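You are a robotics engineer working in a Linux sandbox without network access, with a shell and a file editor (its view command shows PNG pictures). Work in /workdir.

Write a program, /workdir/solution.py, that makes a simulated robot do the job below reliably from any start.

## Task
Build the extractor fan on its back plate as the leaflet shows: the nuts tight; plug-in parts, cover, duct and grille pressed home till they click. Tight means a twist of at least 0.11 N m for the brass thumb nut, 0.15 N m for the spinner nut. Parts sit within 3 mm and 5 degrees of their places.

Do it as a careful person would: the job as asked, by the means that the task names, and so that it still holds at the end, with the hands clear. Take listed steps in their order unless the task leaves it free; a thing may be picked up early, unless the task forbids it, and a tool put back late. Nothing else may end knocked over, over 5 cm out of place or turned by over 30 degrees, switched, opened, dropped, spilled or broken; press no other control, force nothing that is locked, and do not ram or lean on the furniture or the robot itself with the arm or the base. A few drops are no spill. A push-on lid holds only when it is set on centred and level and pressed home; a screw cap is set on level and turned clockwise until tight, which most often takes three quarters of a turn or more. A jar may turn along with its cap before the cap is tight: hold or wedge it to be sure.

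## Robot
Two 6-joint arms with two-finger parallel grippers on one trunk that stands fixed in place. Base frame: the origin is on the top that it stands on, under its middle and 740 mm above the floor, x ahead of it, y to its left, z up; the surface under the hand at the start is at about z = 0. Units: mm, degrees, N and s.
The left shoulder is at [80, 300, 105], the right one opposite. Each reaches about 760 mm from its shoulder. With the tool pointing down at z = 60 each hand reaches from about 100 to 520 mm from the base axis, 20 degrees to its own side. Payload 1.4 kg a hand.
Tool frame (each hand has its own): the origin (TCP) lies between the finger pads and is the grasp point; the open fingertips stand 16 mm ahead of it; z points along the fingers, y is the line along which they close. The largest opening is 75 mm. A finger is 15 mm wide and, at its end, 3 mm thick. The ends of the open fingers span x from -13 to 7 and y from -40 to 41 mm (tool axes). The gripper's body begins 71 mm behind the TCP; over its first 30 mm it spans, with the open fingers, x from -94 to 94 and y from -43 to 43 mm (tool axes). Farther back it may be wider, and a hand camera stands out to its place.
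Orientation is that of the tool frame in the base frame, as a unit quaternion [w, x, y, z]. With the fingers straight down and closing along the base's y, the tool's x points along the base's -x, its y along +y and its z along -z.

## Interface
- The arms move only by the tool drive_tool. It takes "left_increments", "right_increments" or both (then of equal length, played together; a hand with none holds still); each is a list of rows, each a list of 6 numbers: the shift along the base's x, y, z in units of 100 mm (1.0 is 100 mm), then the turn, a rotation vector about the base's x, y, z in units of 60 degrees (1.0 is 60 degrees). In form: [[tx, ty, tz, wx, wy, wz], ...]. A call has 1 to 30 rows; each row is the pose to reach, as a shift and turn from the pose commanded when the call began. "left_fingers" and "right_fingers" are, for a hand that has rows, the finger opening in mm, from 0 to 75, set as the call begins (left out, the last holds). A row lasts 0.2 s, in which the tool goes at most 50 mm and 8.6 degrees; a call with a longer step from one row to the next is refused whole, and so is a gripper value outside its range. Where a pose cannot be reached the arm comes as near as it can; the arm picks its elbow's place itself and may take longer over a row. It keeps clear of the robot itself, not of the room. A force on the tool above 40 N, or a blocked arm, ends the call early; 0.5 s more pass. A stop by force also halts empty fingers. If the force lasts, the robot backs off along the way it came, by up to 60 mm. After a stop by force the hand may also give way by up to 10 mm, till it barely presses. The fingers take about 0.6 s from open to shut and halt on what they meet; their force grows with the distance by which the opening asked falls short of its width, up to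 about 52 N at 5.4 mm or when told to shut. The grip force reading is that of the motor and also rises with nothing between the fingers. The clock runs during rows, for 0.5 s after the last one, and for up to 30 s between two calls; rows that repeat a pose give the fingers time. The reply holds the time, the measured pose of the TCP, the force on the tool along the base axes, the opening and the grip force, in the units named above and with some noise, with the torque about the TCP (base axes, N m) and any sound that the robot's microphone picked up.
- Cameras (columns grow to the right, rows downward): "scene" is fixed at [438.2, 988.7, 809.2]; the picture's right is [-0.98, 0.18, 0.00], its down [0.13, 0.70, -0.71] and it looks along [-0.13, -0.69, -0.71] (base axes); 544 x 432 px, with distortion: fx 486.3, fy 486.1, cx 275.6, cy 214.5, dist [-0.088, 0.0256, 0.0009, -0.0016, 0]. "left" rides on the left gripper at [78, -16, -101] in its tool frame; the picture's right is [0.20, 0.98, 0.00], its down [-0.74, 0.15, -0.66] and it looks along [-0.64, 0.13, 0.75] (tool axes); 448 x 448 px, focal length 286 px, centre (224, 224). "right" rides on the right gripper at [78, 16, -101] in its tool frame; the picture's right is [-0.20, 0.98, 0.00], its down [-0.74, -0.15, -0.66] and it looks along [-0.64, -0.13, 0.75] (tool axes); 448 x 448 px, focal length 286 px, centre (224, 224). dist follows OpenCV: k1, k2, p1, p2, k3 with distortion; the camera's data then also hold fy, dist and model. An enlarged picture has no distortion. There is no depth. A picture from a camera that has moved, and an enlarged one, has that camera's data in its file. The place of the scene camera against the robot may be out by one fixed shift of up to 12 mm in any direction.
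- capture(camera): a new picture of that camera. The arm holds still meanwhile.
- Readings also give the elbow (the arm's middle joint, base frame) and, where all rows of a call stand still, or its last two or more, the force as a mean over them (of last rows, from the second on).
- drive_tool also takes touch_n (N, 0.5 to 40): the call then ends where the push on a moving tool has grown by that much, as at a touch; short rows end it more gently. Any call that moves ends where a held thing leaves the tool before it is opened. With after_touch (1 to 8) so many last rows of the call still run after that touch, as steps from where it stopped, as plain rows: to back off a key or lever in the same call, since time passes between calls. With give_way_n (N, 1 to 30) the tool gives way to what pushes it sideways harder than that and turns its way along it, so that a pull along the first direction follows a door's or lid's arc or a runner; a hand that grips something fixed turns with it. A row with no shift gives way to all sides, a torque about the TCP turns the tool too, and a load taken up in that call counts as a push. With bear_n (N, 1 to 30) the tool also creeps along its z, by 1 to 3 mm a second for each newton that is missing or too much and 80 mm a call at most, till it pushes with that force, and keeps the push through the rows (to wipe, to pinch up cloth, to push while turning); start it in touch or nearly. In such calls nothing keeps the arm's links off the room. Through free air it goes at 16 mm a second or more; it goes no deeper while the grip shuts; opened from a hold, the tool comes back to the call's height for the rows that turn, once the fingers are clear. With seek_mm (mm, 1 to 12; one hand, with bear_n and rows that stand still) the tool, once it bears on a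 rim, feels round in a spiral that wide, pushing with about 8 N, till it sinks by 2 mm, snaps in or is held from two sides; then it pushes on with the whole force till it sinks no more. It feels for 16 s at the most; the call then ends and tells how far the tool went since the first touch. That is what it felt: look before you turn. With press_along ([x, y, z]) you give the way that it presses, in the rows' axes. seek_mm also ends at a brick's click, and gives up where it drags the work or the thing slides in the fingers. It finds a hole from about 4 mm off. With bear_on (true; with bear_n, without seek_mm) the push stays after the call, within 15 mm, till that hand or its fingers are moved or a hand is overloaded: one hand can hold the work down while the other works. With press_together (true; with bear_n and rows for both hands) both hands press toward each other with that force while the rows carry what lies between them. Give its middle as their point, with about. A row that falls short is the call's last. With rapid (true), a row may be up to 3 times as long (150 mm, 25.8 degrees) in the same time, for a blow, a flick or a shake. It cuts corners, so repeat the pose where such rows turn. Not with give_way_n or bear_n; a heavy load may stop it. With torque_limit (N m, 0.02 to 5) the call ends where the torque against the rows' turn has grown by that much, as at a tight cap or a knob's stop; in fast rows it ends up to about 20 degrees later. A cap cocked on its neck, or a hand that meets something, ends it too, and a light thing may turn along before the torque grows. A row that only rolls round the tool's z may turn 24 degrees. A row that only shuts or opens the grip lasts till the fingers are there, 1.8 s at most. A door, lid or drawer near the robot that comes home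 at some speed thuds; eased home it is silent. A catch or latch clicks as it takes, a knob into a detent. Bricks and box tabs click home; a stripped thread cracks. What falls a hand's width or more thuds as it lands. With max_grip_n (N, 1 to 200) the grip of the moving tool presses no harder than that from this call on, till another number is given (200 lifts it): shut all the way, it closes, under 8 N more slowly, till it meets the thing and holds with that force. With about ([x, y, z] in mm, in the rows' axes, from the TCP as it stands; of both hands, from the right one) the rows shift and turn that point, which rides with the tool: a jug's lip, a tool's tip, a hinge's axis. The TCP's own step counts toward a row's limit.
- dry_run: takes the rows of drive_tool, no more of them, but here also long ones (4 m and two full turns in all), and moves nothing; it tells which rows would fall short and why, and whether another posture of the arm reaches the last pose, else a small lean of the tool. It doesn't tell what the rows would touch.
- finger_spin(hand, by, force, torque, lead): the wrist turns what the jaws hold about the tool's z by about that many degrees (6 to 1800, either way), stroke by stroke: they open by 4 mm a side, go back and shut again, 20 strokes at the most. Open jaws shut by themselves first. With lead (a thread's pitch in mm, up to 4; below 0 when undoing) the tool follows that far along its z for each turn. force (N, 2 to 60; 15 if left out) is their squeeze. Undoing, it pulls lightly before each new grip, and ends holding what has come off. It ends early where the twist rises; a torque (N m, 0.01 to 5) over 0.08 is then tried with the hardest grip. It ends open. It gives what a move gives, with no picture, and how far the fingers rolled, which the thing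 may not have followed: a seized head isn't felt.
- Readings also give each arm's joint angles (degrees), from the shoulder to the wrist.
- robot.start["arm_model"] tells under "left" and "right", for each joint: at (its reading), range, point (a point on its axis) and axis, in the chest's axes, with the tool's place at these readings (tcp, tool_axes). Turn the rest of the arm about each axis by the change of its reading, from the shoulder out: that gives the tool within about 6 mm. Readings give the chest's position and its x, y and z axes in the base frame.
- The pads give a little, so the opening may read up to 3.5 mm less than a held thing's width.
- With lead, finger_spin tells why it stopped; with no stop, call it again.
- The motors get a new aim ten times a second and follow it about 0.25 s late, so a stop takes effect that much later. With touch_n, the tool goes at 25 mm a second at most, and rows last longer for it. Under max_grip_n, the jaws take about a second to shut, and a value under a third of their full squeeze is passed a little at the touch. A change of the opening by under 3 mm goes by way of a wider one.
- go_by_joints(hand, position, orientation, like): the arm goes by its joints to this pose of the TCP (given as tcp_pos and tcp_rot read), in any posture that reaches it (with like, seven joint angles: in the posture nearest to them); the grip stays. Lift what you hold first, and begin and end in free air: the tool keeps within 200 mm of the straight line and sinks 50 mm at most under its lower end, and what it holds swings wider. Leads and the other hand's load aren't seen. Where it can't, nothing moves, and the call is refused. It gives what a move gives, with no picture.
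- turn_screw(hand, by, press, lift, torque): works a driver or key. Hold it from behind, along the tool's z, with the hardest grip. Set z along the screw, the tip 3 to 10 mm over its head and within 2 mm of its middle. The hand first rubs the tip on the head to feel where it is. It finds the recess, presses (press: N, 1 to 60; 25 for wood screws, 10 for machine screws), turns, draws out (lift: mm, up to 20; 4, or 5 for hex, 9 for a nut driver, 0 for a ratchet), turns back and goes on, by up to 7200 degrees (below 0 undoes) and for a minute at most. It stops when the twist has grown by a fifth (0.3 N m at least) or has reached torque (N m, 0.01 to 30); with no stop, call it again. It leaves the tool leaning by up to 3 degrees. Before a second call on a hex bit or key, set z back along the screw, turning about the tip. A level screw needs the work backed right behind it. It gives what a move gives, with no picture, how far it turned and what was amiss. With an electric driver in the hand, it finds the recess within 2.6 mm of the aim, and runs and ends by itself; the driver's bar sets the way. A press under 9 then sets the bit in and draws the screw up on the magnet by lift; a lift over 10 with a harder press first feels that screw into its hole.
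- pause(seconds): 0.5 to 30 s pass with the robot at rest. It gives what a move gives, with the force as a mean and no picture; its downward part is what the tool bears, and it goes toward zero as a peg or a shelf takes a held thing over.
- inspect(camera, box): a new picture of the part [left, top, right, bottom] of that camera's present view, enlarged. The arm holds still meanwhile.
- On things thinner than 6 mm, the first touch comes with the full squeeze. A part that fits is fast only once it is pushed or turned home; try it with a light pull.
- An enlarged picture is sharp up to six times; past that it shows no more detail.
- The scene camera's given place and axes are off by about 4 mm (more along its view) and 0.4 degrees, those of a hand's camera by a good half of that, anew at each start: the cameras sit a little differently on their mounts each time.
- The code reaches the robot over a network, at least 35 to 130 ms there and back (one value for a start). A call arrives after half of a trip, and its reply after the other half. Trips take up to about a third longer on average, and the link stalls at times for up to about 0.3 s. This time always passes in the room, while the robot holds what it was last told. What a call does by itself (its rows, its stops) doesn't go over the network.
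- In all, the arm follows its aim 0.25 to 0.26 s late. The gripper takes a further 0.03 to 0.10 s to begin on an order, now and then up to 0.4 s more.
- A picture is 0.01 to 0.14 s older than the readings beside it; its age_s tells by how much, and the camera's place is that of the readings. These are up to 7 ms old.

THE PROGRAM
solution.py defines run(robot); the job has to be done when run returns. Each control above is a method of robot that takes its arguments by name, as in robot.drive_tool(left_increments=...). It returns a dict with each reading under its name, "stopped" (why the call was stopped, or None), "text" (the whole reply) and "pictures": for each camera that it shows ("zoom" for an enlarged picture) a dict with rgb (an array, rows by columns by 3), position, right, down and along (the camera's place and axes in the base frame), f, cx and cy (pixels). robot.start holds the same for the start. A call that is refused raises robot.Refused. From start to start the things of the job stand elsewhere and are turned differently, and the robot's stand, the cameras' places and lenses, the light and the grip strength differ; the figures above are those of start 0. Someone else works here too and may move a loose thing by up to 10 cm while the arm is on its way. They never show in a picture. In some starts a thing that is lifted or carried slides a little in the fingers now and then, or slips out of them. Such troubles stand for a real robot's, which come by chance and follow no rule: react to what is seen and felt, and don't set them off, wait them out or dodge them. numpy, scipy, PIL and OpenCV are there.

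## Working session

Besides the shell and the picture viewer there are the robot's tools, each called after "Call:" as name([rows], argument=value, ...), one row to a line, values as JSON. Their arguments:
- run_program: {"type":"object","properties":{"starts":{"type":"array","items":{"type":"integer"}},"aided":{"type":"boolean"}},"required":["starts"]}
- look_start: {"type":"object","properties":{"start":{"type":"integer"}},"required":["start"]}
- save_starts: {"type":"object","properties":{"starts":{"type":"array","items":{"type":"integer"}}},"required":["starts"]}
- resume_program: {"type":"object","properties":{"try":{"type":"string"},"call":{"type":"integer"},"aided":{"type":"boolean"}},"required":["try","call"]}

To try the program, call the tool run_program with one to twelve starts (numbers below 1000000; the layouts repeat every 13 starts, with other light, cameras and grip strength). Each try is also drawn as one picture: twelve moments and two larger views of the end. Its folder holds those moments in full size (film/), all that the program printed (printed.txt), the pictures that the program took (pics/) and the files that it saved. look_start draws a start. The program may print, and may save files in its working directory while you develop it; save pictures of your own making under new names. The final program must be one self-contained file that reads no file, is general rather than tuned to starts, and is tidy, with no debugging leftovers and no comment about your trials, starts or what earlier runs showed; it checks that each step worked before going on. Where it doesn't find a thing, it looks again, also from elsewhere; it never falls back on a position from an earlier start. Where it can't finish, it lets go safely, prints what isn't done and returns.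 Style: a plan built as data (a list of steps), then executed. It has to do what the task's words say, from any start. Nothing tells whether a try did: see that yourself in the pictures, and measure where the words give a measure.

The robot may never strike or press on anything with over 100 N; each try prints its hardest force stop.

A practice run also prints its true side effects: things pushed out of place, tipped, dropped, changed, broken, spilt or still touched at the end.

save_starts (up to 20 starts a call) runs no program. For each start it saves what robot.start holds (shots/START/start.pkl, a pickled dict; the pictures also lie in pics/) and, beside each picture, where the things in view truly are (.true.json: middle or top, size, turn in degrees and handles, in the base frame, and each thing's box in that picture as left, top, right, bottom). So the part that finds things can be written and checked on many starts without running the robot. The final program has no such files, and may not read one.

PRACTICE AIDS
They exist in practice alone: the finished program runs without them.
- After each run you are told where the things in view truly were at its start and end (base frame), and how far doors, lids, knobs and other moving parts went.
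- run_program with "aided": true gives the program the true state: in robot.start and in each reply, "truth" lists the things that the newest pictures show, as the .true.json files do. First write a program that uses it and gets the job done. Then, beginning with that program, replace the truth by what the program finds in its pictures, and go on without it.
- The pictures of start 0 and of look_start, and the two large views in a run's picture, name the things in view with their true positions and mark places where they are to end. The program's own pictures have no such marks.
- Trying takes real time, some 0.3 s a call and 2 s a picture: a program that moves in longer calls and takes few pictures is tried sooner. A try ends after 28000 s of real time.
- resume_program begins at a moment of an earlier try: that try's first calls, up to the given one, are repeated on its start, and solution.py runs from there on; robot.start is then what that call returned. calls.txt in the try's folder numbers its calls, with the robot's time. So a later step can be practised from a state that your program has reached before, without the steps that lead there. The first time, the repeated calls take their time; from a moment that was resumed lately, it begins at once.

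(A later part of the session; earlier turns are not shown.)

View /tmp/d.png

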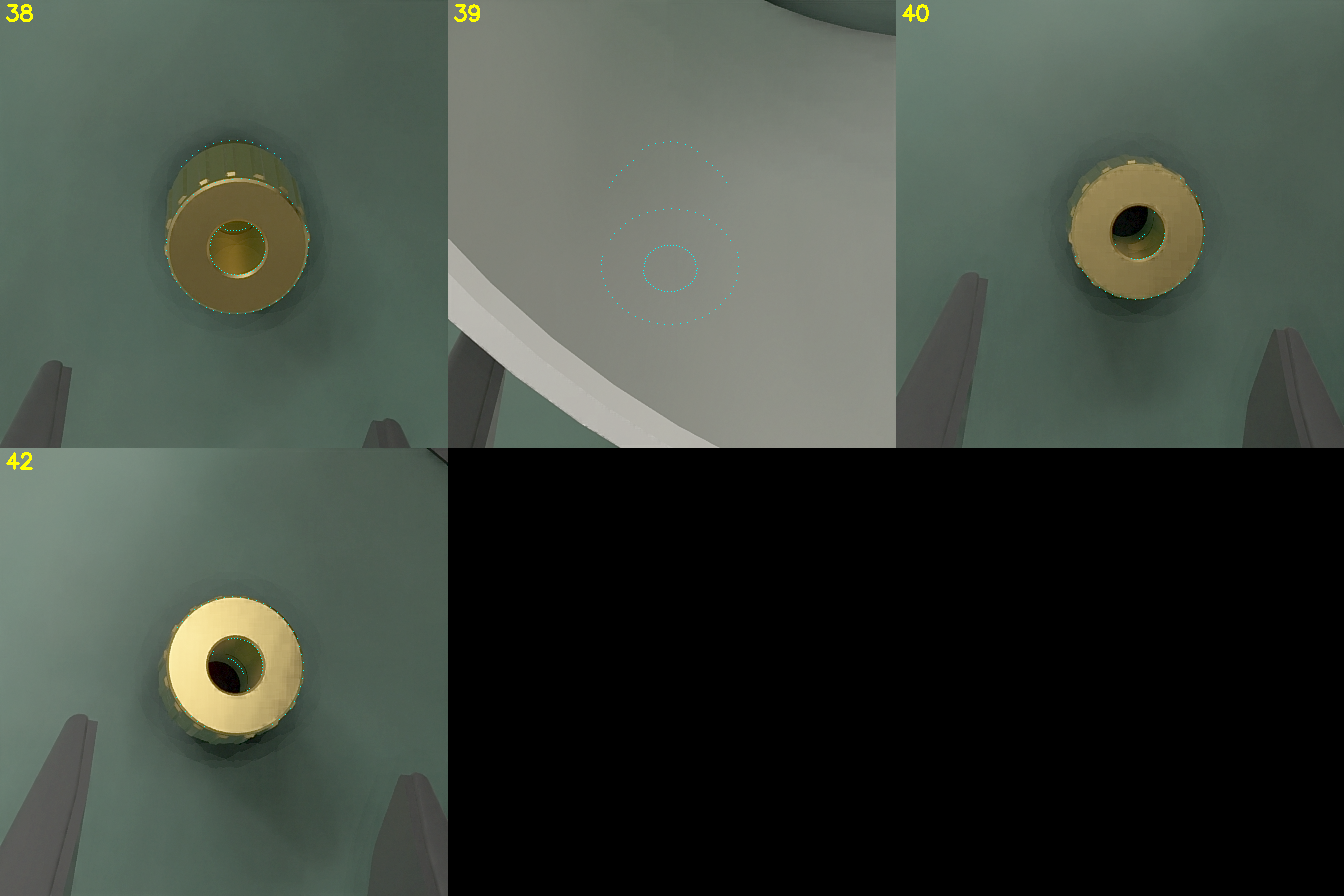

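```bash
cd /workdir; grep -v "    look" runs/040_start30/log.txt | sed -n '/STEP 13/,$p' | grep -v -E "PRINT|trim" | cut -c1-170 | head -90
```

```text
 1799 STEP 13 duct
 1799   pick left duct [490. 489.] tilt -15 skew 0
 1805    loose duct m 0.88 170 moved [-0.3 -1.1 -3.4  0.1  0.1  0.9] d093
 1818    held w 3.8 m 0.92 off [ 0.6  1.  -1.5 -1.5 -0.1 -0.8] d094
 1823    WATCH m 0.10 best 0.63 moved [0. 0. 0. 0. 0. 0.] d095
 1823    sight FAILED m 0.66 d096
 1823 TROUBLE Trouble('the duct cannot be made out in the fingers') ['install', 'approach', 'sight']
 1823   put_down left duct
 1831    WATCH m 0.05 best 0.96 moved [10.1  0.3  3.2 -0.2  5.7  0.1] d097
 1843    put at [181. -60.]
 1843 STEP 13 duct
 1843   pick left duct [181. -60.] tilt -15 skew 0
 1847    loose duct m 0.92 169 moved [-1.  -0.5 -2.6  0.1  0.1 -1.7] d098
 1861    held w 3.6 m 0.82 off [-0.4  0.9 -1.9 -1.4 -0.6 -0.3] d099
 1867    sight m 0.81 246 jump [-0.6 -0.6 -1.1] held 0.73 rel [-0.4  1.4 95.6] lean [ 0.2 -0.1] yaw -0.3 d100
 1871    WATCH m 0.46 best 0.58 moved [0. 0. 0. 0. 0. 0.] d101
 1871    sight m 0.66 54 jump [ 0.3  0.8 -0.2] held 0.46 rel [-0.8 -0.8 17.8] lean [ 0.4 -0.1] yaw -0.5 d102
 1874    WATCH m 0.38 best 0.52 moved [0. 0. 0. 0. 0. 0.] d103
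 1874    sight m 1.00 21 jump [-0.1 -0.1  0. ] held 0.38 rel [-0.1  0.  10. ] lean [ 0.3 -0.2] yaw -0.6 d104
 1879    WATCH m 0.45 best 0.51 moved [0. 0. 0. 0. 0. 0.] d105
 1879    sight m 0.72 37 jump [-0.3 -0.5  0.2] held 0.45 rel [1.2 0.3 9.5] lean [-0.9 -0.2] yaw -0.5 d106
 1892       reply left w 3.6 [359.8 160.7  95.9] F [1.1, 0.0, 8.1] | None | ['heard: snap']
 1892    push to 0 4 N -> rel [-0.9 -0.3 -1.8] F [1.1, 0.0, 8.1] sounds ['snap'] w 3.6
 1898    sight m 0.61 99 jump [ 0.1  0.1 -0.3] d107
 1898    fitted? duct m 0.60 292 off [-0.1  0.4 -0.8 -0.3  0.1 -0.1] sd [0.4 0.4 0.2 0.3 0.2 1.4]
 1901 STEP 14 grille
 1901   pick left grille [219. 573.] tilt -8 skew 0
 1910    loose grille m 0.84 844 moved [-0.2 -0.5 -2.6  0.1  0.1 -2.9] d108
 1923    held w 32.3 m 0.80 off [ 0.3  0.2  0.8 -0.1  0.   1.1] d109
 1929    sight m 0.85 56 jump [-4.4 -0.2  0.2] held 0.72 rel [ 2.   3.1 17. ] lean [-0.5  0. ] yaw -0.2 d110
 1931    sight m 0.85 62 jump [-6.4 -1.7 -1.5] held 0.74 rel [ 1.3  5.5 13.2] lean [-0.3 -0.1] yaw -0.7 d111
 1939    sight FAILED m 0.48 d112
 1939 TROUBLE Trouble('the back plate cannot be made out') ['install', 'insert', 'sight']
 1942   put_down left grille
 1959    put at [100. 557.]
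 1959 STEP 14 grille
 1959   pick left grille [100. 557.] tilt -8 skew 0
 1962    loose grille m 0.83 833 moved [ 0.1  0.4 -1.5  0.2  0.1 -2.7] d113
 1973    held w 32.3 m 0.77 off [-0.3  0.2  0.8  0.  -0.8  0.5] d114
 1982    sight m 0.69 89 jump [-1.1  0.3 -0.4] held 0.72 rel [ 2.1 -0.5 16.7] lean [-0.2  0.2] yaw -0.3 d115
 1984    sight m 0.91 52 jump [-6.1 -0.9  0. ] held 0.75 rel [ 2.3  6.5 11.6] lean [-0.4 -0.3] yaw -0.4 d116
 1996    sight m 0.83 55 jump [-5.9 -1.3 -0.5] held 0.74 rel [ 0.9  5.7 12.5] lean [-0.6 -0.9] yaw -0.3 d117
 2002    push to 3.5 0 N -> rel [-0.3 -0.3  4.2] F [-0.4, 0.2, 3.1] sounds [] w 32.3
 2031 TROUBLE Trouble('the grille does not stay latched') ['install']
 2034   put_down left grille
 2041    WATCH m 0.10 best 0.79 moved [-6.  -1.3  2.8  3.6  3.1 -0.4] d118
 2052    put at [100. 558.]
 2052 STEP 14 grille
 2052   pick left grille [100. 558.] tilt -8 skew 0
 2055    loose grille m 0.83 828 moved [-0.3  0.3 -1.6  0.2  0.1 -3. ] d119
 2065    held w 32.5 m 0.75 off [ 0.4  0.2  0.7  0.  -0.4  0.5] d120
 2073    sight m 0.59 100 jump [-2.  -0.1 -0.4] held 0.72 rel [ 3.3  0.6 17.4] lean [-0.3  0.2] yaw -0.1 d121
 2076    sight m 0.70 95 jump [-0.1 -0.3 -0.2] held 0.72 rel [-0.1 -0.1 11.6] lean [0.3 0.2] yaw -0.1 d122
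 2091    sight m 0.81 69 jump [-4.2 -0.1 -1.4] held 0.71 rel [ 1.2  3.9 14.6] lean [-0.6 -1.2] yaw -0.4 d123
 2098    push to 3.5 0 N -> rel [0.2 0.2 5.8] F [6.6, -2.1, 3.9] sounds [] w 32.5
 2126 TROUBLE Trouble('the grille does not stay latched') ['install']
 2129   put_down left grille
 2138    WATCH m 0.20 best 0.78 moved [ 0.2 -0.6  2.   1.8  4.5 -0.2] d124
 2149    put at [100. 559.]
 2149 STEP 14 grille
 2149   pick left grille [100. 559.] tilt -8 skew 0
 2152    loose grille m 0.83 827 moved [-0.3 -0.1 -1.5  0.3  0.1 -2.9] d125
 2164    held w 32.2 m 0.75 off [ 0.6  0.1  0.6  0.1 -0.6  0.3] d126
 2172    sight m 0.68 94 jump [-0.9  0.4 -0.5] held 0.73 rel [ 1.4 -1.3 17.7] lean [-0.2  0.2] yaw -0.1 d127
 2174    sight m 0.91 56 jump [-5.5 -1.  -0.4] held 0.73 rel [ 1.8  5.2 13.5] lean [-0.4 -0.4] yaw -0.2 d128
 2183    sight m 0.80 57 jump [-4.5 -1.2 -0.2] held 0.75 rel [ 0.6  4.5 11.5] lean [-0.5 -0.8] yaw 0.0 d129
 2195    push to 3.5 0 N -> rel [ 0.1 -0.2  5.6] F [6.1, -0.6, 4.2] sounds [] w 32.2
 2224 TROUBLE Trouble('the grille does not stay latched') ['install']
 2226   put_down left grille
 2234    WATCH m 0.06 best 0.79 moved [-3.7 -1.3  3.2  4.   6.1 -0.5] d130
 2246    put at [100. 560.]
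 2246 STEP 14 grille
 2246   pick left grille [100. 560.] tilt -8 skew 0
 2249    loose grille m 0.82 827 moved [-0.3 -0.1 -1.7  0.2  0.2 -2.5] d131
 2260    held w 32.1 m 0.76 off [-0.2  0.1  0.7  0.2 -0.7  0. ] d132
 2268    sight m 0.61 94 jump [-1.  -0.9 -2.9] held 0.71 rel [ 1.   0.  20.1] lean [-1.   0.4] yaw -0.2 d133
 2271    sight m 0.87 51 jump [-4.1 -0.7 -1.3] held 0.73 rel [ 2.3  2.8 14.3] lean [-0.3 -0.2] yaw -0.4 d134
 2276    sight m 0.86 62 jump [-1.3  0.2 -8.7] held 0.72 rel [-0.1  0.9 21.7] lean [-1.8 -0.8] yaw -0.9 d135
 2286    push to 3.5 0 N -> rel [ 0.8 -0.4 16.6] F [3.7, -0.6, 13.2] sounds [] w 32.1
 2290    sight m 0.56 105 jump [ 0.  -0.9  0.7] held 0.74 rel [ 0.6 -0.6 17.2] lean [-1.4 -0.4] yaw -1.0 d136
 2294    sight m 0.72 75 jump [-1.4  0.  -2.5] held 0.72 rel [ 1.   0.6 20.1] lean [-1.3 -0.9] yaw -1.3 d137
 2304    push to 3.5 0 N -> rel [ 1.7  0.9 19.1] F [3.5, -0.5, 13.7] sounds [] w 32.1
 2307    sight FAILED m 0.48 d138
 2307 TROUBLE Trouble('the back plate cannot be made out') ['install', 'insert', 'sight']
 2311   put_down left grille
 2331    put at [101. 564.]
 2331 SKIPPED grille
 2336 END cpu 228 932 calls 269 pics 236 MB
```

```bash
cd /workdir; python dev/d.py 040_start30 96 104 110 111 -w
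```

```text
(no output)
```

View /tmp/d.png

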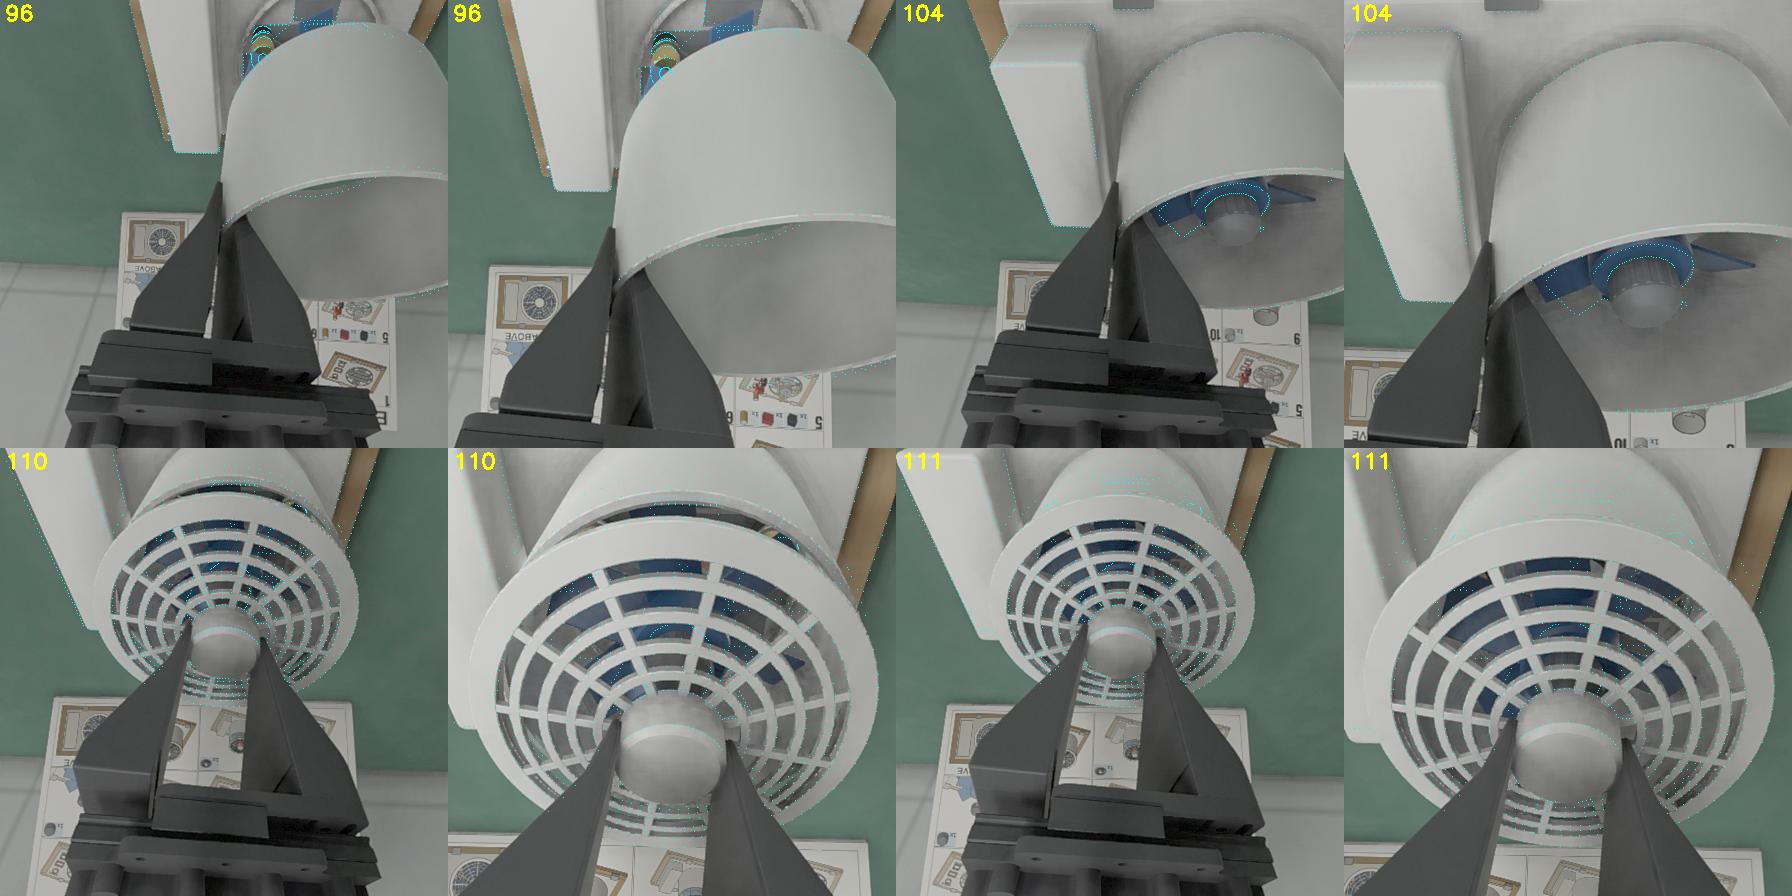

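```bash
cd /workdir; wc -l src/*.py; cat src/a_geometry.py src/b_solids.py src/c_models.py
```

```text
   113 src/a_geometry.py
   187 src/b_solids.py
    97 src/c_models.py
   217 src/d_vision.py
   284 src/e_arm.py
    77 src/f_gauge.py
   112 src/g_room.py
   124 src/h_grips.py
   113 src/i_bench.py
   353 src/j_survey.py
   205 src/k_handling.py
   333 src/l_fitting.py
    29 src/m_plan.py
  2244 total
"""Builds the extractor fan on its back plate, in the order of the leaflet.

Everything is found with the hand cameras, by fitting solid models to the edges in their pictures.
The back plate serves as the gauge that shows where the hands truly are.
Lengths are in mm, joint angles in degrees; a pose is a 4 x 4 matrix.
"""
import re
from collections import deque
from contextlib import suppress
from dataclasses import dataclass, replace
from functools import cached_property, lru_cache
from itertools import islice, product

import cv2
import numpy as np
from scipy.spatial import ConvexHull
from scipy.spatial.transform import Rotation

# ---------------------------------------------------------------------------------------------- geometry

X, Y, Z = np.eye(3)
DOWN = np.diag([-1.0, 1.0, -1.0])


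def norm(v):
    return np.linalg.norm(v, axis=-1)


def unit(v):
    return v / np.maximum(norm(v), 1e-12)[..., None]


def turn(degrees):
    """The rotation matrix of a rotation vector given in degrees."""
    return cv2.Rodrigues(np.radians(np.asarray(degrees, float)))[0]


def turn_of(R):
    """The rotation vector, in degrees, of a rotation matrix or a pose."""
    return np.degrees(Rotation.from_matrix(R[..., :3, :3]).as_rotvec())


def pose(p=(0, 0, 0), R=None):
    T = np.eye(4)
    T[:3, 3] = p
    if R is not None:
        T[:3, :3] = R
    return T


def standing(x, y, yaw=0.0, z=0.0):
    return pose((x, y, z), turn(Z * yaw))


def inverse(T):
    return pose(-T[:3, 3] @ T[:3, :3], T[:3, :3].T)


def carry(T, points):
    return np.asarray(points, float) @ T[:3, :3].T + T[:3, 3]


def twist(step):
    """The pose of a shift and a rotation vector."""
    return pose(step[:3], turn(step[3:]))


def twist_of(T):
    return np.r_[T[:3, 3], turn_of(T)]


def shifted(T, by):
    return pose(T[:3, 3] + by, T[:3, :3])


def gap(A, B):
    """The shift and the turn, in base axes, that lead from pose A to pose B."""
    return np.r_[B[:3, 3] - A[:3, 3], turn_of(B[:3, :3] @ A[:3, :3].T)]


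def between(A, B, share):
    step = gap(A, B) * share
    return pose(A[:3, 3] + step[:3], turn(step[3:]) @ A[:3, :3])


def yaw_of(T):
    return np.degrees(np.arctan2(T[1, 0] - T[0, 1], T[0, 0] + T[1, 1]))


def tilt_of(T):
    return np.degrees(np.arccos(np.clip(T[2, 2], -1, 1)))


def wrap(angle, period=360.0):
    return (angle + period / 2) % period - period / 2


def heading(degrees):
    a = np.radians(degrees)
    return np.stack([np.cos(a), np.sin(a), np.zeros_like(a)], -1)


def adjust(misses, state, rounds=4):
    """The state at which the misses, given in standard deviations, are least; large ones count for less."""
    for round_number in range(rounds):
        miss = misses(state)
        J = np.stack([(misses(state + 1e-3 * d) - miss) / 1e-3 for d in np.eye(len(state))], 1)
        step, trust = np.zeros(len(state)), np.ones(len(miss))
        for _ in range(6 if round_number else 1):
            step = -np.linalg.solve(J.T @ (J * trust[:, None]) + 1e-6 * np.eye(len(state)), J.T @ (trust * miss))
            trust = 1 / (1 + ((miss + J @ step) / 4) ** 2)
        state = state + step
    return state


# ---------------------------------------------------------------------------------------------- solids

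def tone(rgb):
    """Colours on a log scale, where light, exposure and colour cast drop out of differences."""
    return np.log(np.asarray(rgb, np.float32) + 8.0)


class Solid:
    """A piece of a model: `edges` holds points on its edges, their directions and the two faces' normals."""

    def __init__(self, colour, side, bevel, edges, corners, traced):
        self.tones = np.array([tone(colour), tone(np.multiply(colour, 0.72) if side is None else side)])
        self.bevel, self.edges, self.corners, self.traced = bevel, edges, corners, traced

    def outline(self, eye):
        return self.edges


class Hull(Solid):
    """The convex hull of some points."""

    def __init__(self, points, colour, side=None, bevel=0.0, step=2.5, traced=True):
        points = np.asarray(points, float)
        hull = ConvexHull(points)
        _, first = np.unique(hull.equations.round(6) + 0.0, axis=0, return_index=True)
        self.planes = hull.equations[first]
        found = {}
        for i, triangle in enumerate(hull.simplices):
            for k, j in enumerate(hull.neighbors[i]):
                normals = hull.equations[[i, j], :3]
                if normals[0] @ normals[1] < 0.999:
                    found[tuple(sorted(np.delete(triangle, k)))] = normals
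        rows = []
        for (i, j), normals in sorted(found.items()):
            a, b = points[i], points[j]
            n = int((norm(b - a) - 2 * bevel) / step + 0.37)
            rows += [[a + (b - a) * (k + 1) / (n + 1), unit(b - a), *normals] for k in range(n)]
        super().__init__(colour, side, bevel, np.array(rows).reshape(-1, 4, 3), points, traced)

    def hit(self, eye, rays):
        """How far along each ray the solid begins, and the upward part of its normal there."""
        slope = rays @ self.planes[:, :3].T
        t = -(self.planes[:, :3] @ eye + self.planes[:, 3]) / np.where(abs(slope) < 1e-9, 1e-9, slope)
        entries = np.where(slope <= -1e-9, t, -np.inf)
        face = entries.argmax(1)
        near, far = entries.max(1), np.where(slope > -1e-9, t, np.inf).min(1)
        return np.where((near < far) & (near > 0), near, np.inf), self.planes[face, :3]

    def distance(self, points):
        return (points @ self.planes[:, :3].T + self.planes[:, 3]).max(-1)


class Round(Solid):
    """An upright cylinder or cone, with a bore if given."""

    def __init__(self, radius, z0, z1, colour, side=None, at=(0, 0), top_radius=None, bore=0.0, bevel=0.0,
                 step=1.5, traced=True):
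        self.at, self.z0, self.z1, self.bore, self.step = np.array([*at, 0.0]), z0, z1, bore, step
        self.radius = radius
        self.flare = 0.0 if top_radius is None else (top_radius - radius) / (z1 - z0)
        out = heading(np.linspace(0, 360, int(np.clip(6.3 * radius / step, 16, 90)), endpoint=False))
        wall = unit(out - self.flare * Z)
        rims = [(self.radius_at(z0), z0, -Z, wall), (self.radius_at(z1), z1, Z, wall)]
        if bore:
            rims += [(bore, z0, -Z, -out), (bore, z1, Z, -out)]
        edges = np.concatenate([np.stack([self.at + r * out + z * Z, np.cross(Z, out), 0 * out + face, other], 1)
                                for r, z, face, other in rims])
        super().__init__(colour, side, bevel, edges, edges[::2, 0], traced)

    def radius_at(self, z):
        return self.radius + self.flare * (z - self.z0)

    def outline(self, eye):
        """The rims, and the two lines along which the wall turns away from the eye."""
        to_eye = eye - self.at
        share = self.radius_at(eye[2]) / max(norm(to_eye[:2]), 1e-6)
        count = int((self.z1 - self.z0 - 2 * self.bevel) / self.step)
        if abs(share) >= 1 or count < 1:
            return self.edges
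        z = np.linspace(self.z0, self.z1, count + 2)[1:-1, None]
        rows = [self.edges]
        for sign in (-1, 1):
            out = heading(np.degrees(np.arctan2(to_eye[1], to_eye[0]) + sign * np.arccos(share)))
            wall, along = unit(out - self.flare * Z), unit(Z + self.flare * out)
            lean = 0.02 * np.cross(wall, along)
            rows.append(np.stack(np.broadcast_arrays(self.at + self.radius_at(z) * out + z * Z, along,
                                                     wall + lean, wall - lean), 1))
        return np.concatenate(rows)

    def hit(self, eye, rays):
        o = eye - self.at
        dz = np.where(abs(rays[:, 2]) < 1e-9, 1e-9, rays[:, 2])
        ends = np.sort(np.array([self.z0 - o[2], self.z1 - o[2]])[:, None] / dz, 0)

        def inside(radius, flare):
            a = rays[:, 0] ** 2 + rays[:, 1] ** 2 - (flare * dz) ** 2
            a = np.where(abs(a) < 1e-12, 1e-12, a)
            b = rays[:, :2] @ o[:2] - radius * flare * dz
            square = b * b - a * (o[:2] @ o[:2] - radius ** 2)
            root = np.sqrt(np.maximum(square, 0)) / abs(a)
            low, high = -b / a - root, -b / a + root
            widening = flare * dz > 0
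            return (np.where(a > 0, np.where(square > 0, low, np.inf), np.where(widening, high, -np.inf)),
                    np.where(a > 0, high, np.where(widening, np.inf, low)))

        low, high = inside(self.radius_at(o[2]), self.flare)
        near, far = np.maximum(low, ends[0]), np.minimum(high, ends[1])
        normal = np.where((ends[0] >= low)[:, None], -np.sign(dz)[:, None] * Z, unit(X - self.flare * Z))
        if self.bore:
            low, high = inside(self.bore, 0.0)
            hollow = (low < near) & (near < high)
            near, normal = np.where(hollow, high, near), np.where(hollow[:, None], X, normal)
        return np.where((near < far) & (near > 0), near, np.inf), normal

    def distance(self, points):
        r, z = norm(points[..., :2] - self.at[:2]), points[..., 2]
        outside = np.maximum((r - self.radius_at(z)) / np.hypot(1, self.flare), self.bore - r if self.bore else -r - 99)
        return np.maximum(outside, np.maximum(self.z0 - z, z - self.z1))


def block(xs, ys, zs, colour, place=np.eye(4), **options):
    return Hull(carry(place, [(x, y, z) for x in xs for y in ys for z in zs]), colour, **options)


class Model:
    """Some solids. The first few, as many as `fine` tells, are sampled closely; `shine` is as in vivid()."""

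    def __init__(self, solids, fine=0, shine=0.6):
        self.solids, self.fine, self.shine = solids, fine, shine
        self.corners = np.concatenate([s.corners for s in solids])
        self.low, self.high = self.corners.min(0), self.corners.max(0)
        self.middle = (self.low + self.high) / 2
        self.reach = norm(self.corners - self.middle).max()

    def distance(self, points):
        return np.min([s.distance(points) for s in self.solids], 0)

    @cached_property
    def cloud(self):
        """Points all over the surface."""
        spacing = np.clip(self.reach / 7, 3, 10)
        grid = np.stack(np.meshgrid(*[np.linspace(a + 0.01, b - 0.01, int((b - a) / spacing) + 2)
                                      for a, b in zip(self.low, self.high)]), -1).reshape(-1, 3)
        depth = -self.distance(grid)
        points = np.concatenate([s.corners for s in self.solids] + [s.edges[:, 0] for s in self.solids]
                                + [grid[(depth > 0) & (depth < spacing / 2)]])
        sparse = points[np.unique(np.round(points / spacing * 1.5), axis=0, return_index=True)[1]]
        return np.concatenate([sparse] + [s.edges[::2, 0] for s in self.solids[:self.fine]])


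@dataclass(eq=False)
class Body:
    """A model at a pose. An unsure one only hides things: the edges next to it are not used."""
    model: Model
    T: np.ndarray
    unsure: bool = False

    def moved(self, by):
        return Body(self.model, by @ self.T, self.unsure)

    @property
    def middle(self):
        return carry(self.T, self.model.middle)


def cast(bodies, eye, rays):
    """For each ray the distance, the tone and the number of the first solid that it meets (-1: the table)."""
    depth = np.where(rays[:, 2] < -1e-6, -eye[2] / np.minimum(rays[:, 2], -1e-6), 1e5) + 0.5
    tones = np.tile(tone(TABLE), (len(rays), 1))
    which = np.full(len(rays), -1)
    first = 0
    for body in bodies:
        to_middle = body.middle - eye
        near = np.flatnonzero(to_middle @ to_middle - (rays @ to_middle) ** 2 < (body.model.reach + 1) ** 2)
        if len(near):
            R = body.T[:3, :3]
            own_eye, own_rays = (eye - body.T[:3, 3]) @ R, rays[near] @ R
            for k, solid in enumerate(body.model.solids):
                t, normal = solid.hit(own_eye, own_rays)
                met = t < depth[near]
                at = near[met]
                depth[at], which[at] = t[met], first + k
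                tones[at] = np.nan if body.unsure else solid.tones[(abs(normal[met, 2]) < 0.5).astype(int)]
        first += len(body.model.solids)
    return depth, tones, which


# ---------------------------------------------------------------------------------------------- models

TABLE, WHITE, WOOD, VENT = (58, 82, 68), (170, 168, 158), (135, 95, 55), (98, 98, 96)
RED, YELLOW, BLACK, BLUE = (135, 38, 35), (160, 118, 28), (30, 30, 30), (40, 70, 115)
BRASS, OLIVE, COPPER = (150, 115, 45), (66, 64, 24), (75, 42, 18)
STEEL, IRON, GREY = (92, 92, 90), (58, 58, 56), (115, 115, 112)

# The plate's frame lies on the table under the middle of the duct ring, with x toward the sockets.
DECK = 18.0
STUD_ANGLES = (90.0, 210.0, 330.0)
STUDS = 44 * heading(np.array(STUD_ANGLES))
STUD_TOP, RING_TOP, SOCKET_TOP, SOCKET_X = DECK + 25, DECK + 6, DECK + 6.3, 96.0


def plate_model():
    solids = [block((-92, 142), (-88, 88), (0, 12), WOOD, bevel=2, step=5),
              block((-73, 123), (-73, 73), (12, DECK), WHITE, bevel=2, step=5),
              Round(58.9, DECK, RING_TOP - 0.3, WHITE, bore=55.1, bevel=0.4),
              Round(12.3, DECK, SOCKET_TOP - 0.3, YELLOW, at=(SOCKET_X, 40), bore=9.45, bevel=0.3, step=2)]
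    for k, half in zip(range(-2, 3), (16.0, 44.35, 53.0, 44.35, 16.0)):
        solids.append(block((-half, half), 21.04 * k + np.array([-9.3, 9.3]), (DECK - 1, DECK + 0.1), VENT,
                            side=VENT, step=3))
    solids += [Round(3, DECK, STUD_TOP, STEEL, at=stud[:2], bevel=1.5) for stud in STUDS]
    for sign in (-1, 1):
        for y, a, b, colour in ((0, 14.5, 8.5, RED), (-40, 10.5, 9.5, BLACK)):
            for xs, ys in (((sign * a, sign * (a + 2.75)), (-b - 2.75, b + 2.75)),
                           ((-a, a), (sign * b, sign * (b + 2.75)))):
                solids.append(block(xs, ys, (DECK, SOCKET_TOP), colour, standing(SOCKET_X, y), bevel=0.5, step=2))
        solids.append(block((SOCKET_X - 18.5, SOCKET_X + 18.5), (sign * 56.5, sign * 59.5), (DECK, DECK + 4.6), WHITE,
                            bevel=0.5))
        solids += [block((x - 10, x + 10), (sign * 69, sign * 85.2), (12, DECK + 1.8), STEEL, bevel=0.8) for x in (-58, 55)]
    return Model(solids)


def motor_model():
    solids = [Round(21, 0, 15.3, STEEL, (60, 66, 60), bevel=0.5), Round(21.2, 15.3, 24.5, COPPER, COPPER),
              Round(21, 24.5, 30.8, IRON, (80, 80, 76), bevel=1.8), Round(8.8, 30.8, 35, IRON, IRON, bevel=0.5),
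              Round(3.9, 35, 78, IRON, (80, 84, 78), bevel=1.2)]
    for angle, stud in zip(STUD_ANGLES, STUDS):
        solids += [Round(8.9, 8, 11, STEEL, at=stud[:2], bore=3.9, bevel=0.3, step=1),
                   block((15, 39), (-7.1, 7.1), (8, 11), STEEL, standing(0, 0, angle), bevel=0.5)]
    return Model(solids)


def impeller_model():
    blades = [block((15, 53), (-12.8, 12.8), (-0.9, 0.9), BLUE, standing(0, 0, angle, 9.4) @ pose(R=turn(32 * X)),
                    side=BLUE, bevel=0.5) for angle in range(0, 360, 60)]
    return Model([Round(19.3, 0, 30, BLUE, bore=4.1, bevel=1)] + blades)


def grille_model():
    rings = [Round(25 + 8.54 * k, 7.8, 10.3, WHITE, bore=22.1 + 8.54 * k, step=4) for k in range(4)]
    return Model([Round(58.5, 0, 7.8, WHITE, bore=54.65, bevel=0.3), Round(62.5, 7.8, 10.3, WHITE, bore=54.65, bevel=0.3),
                  Round(17.3, 7.8, 24, WHITE, bevel=1)] + rings)


MODELS = {
    "grommet": Model([Round(8, 0, 10, BLACK, (20, 20, 20), bevel=0.6, step=1)]),
    "motor": motor_model(),
    "thumb nut": Model([Round(6.2, 0, 7, BRASS, OLIVE, bevel=0.4, step=1),
                        Round(8.45, 7, 22, BRASS, OLIVE, bore=3.2, bevel=0.5, step=1)]),
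    "damp sensor": Model([block((-10, 10), (-9, 9), (0, 26), BLACK, bevel=1.3, step=1.3)]),
    "timer": Model([block((-14, 14), (-8, 8), (0, 30), RED, bevel=1, step=1.3)]),
    "capacitor": Model([Round(9, 0, 32, YELLOW, bevel=1.4, step=1), Round(7.45, 31, 32.1, VENT, VENT, step=1)]),
    "cover": Model([block((-22, 22), (-63, 63), (0, 42), WHITE, bevel=2.3)]),
    "impeller": impeller_model(),
    "spinner nut": Model([Round(13, 0, 13, VENT, (86, 88, 86), bevel=0.5, step=1),
                          Round(13, 13, 20, VENT, VENT, top_radius=8, bevel=0.5, step=1)], shine=0.92),
    "duct": Model([Round(62.5, 0, 92, WHITE, bore=59.35, bevel=0.5)]),
    "grille": grille_model(),
}
PLATE = plate_model()
LEAFLET = Model([Hull([(x, y + back, z) for x in (-210, 210) for y, z in ((-96.5, 0), (55, 265)) for back in (0, 4)],
                      WHITE, WHITE, step=6), block((-210, 210), (-94, 96.5), (0, 3), WHITE, step=6)])
MAST = Model([Round(48, 0, 40, GREY), Round(36, 40, 110, BLACK),
              Hull([(x + dx, dy, z) for x, z in ((0, 100), (-110, 480)) for dx in (-26, 26) for dy in (-26, 26)], BLACK)])
ARM_FOOT = Model([block((-40, 40), (-102, 102), (0, 6), BLACK), Round(44, 6, 70, BLACK), Round(55, 70, 140, BLACK)])

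# Sections through a finger, in the tool's frame: z, the x of its back, and its thickness.
FINGER = ((16, -5.5, 2.0), (0, -19.5, 4.8), (-12, -28, 7), (-48, -54, 22))
TIP = FINGER[0][0]


def finger_solids(opening):
    return [Hull([(x, sign * (opening / 2 + y), z) for z, back, thick in pair
                  for x in (back, 7) for y in (0, thick)], BLACK, BLACK, bevel=0.5, step=1.5)
            for pair in zip(FINGER, FINGER[1:]) for sign in (-1, 1)]


@lru_cache(None)
def hand_model(opening):
    wide = opening / 2 + 25
    return Model(finger_solids(opening)
                 + [block((-60, 7), (sign * opening / 2, sign * wide), (-62, -48), BLACK, traced=False) for sign in (-1, 1)]
                 + [block((-94, -5), (-max(wide, 43), max(wide, 43)), (-101, -52), BLACK, traced=False)], fine=4)
```

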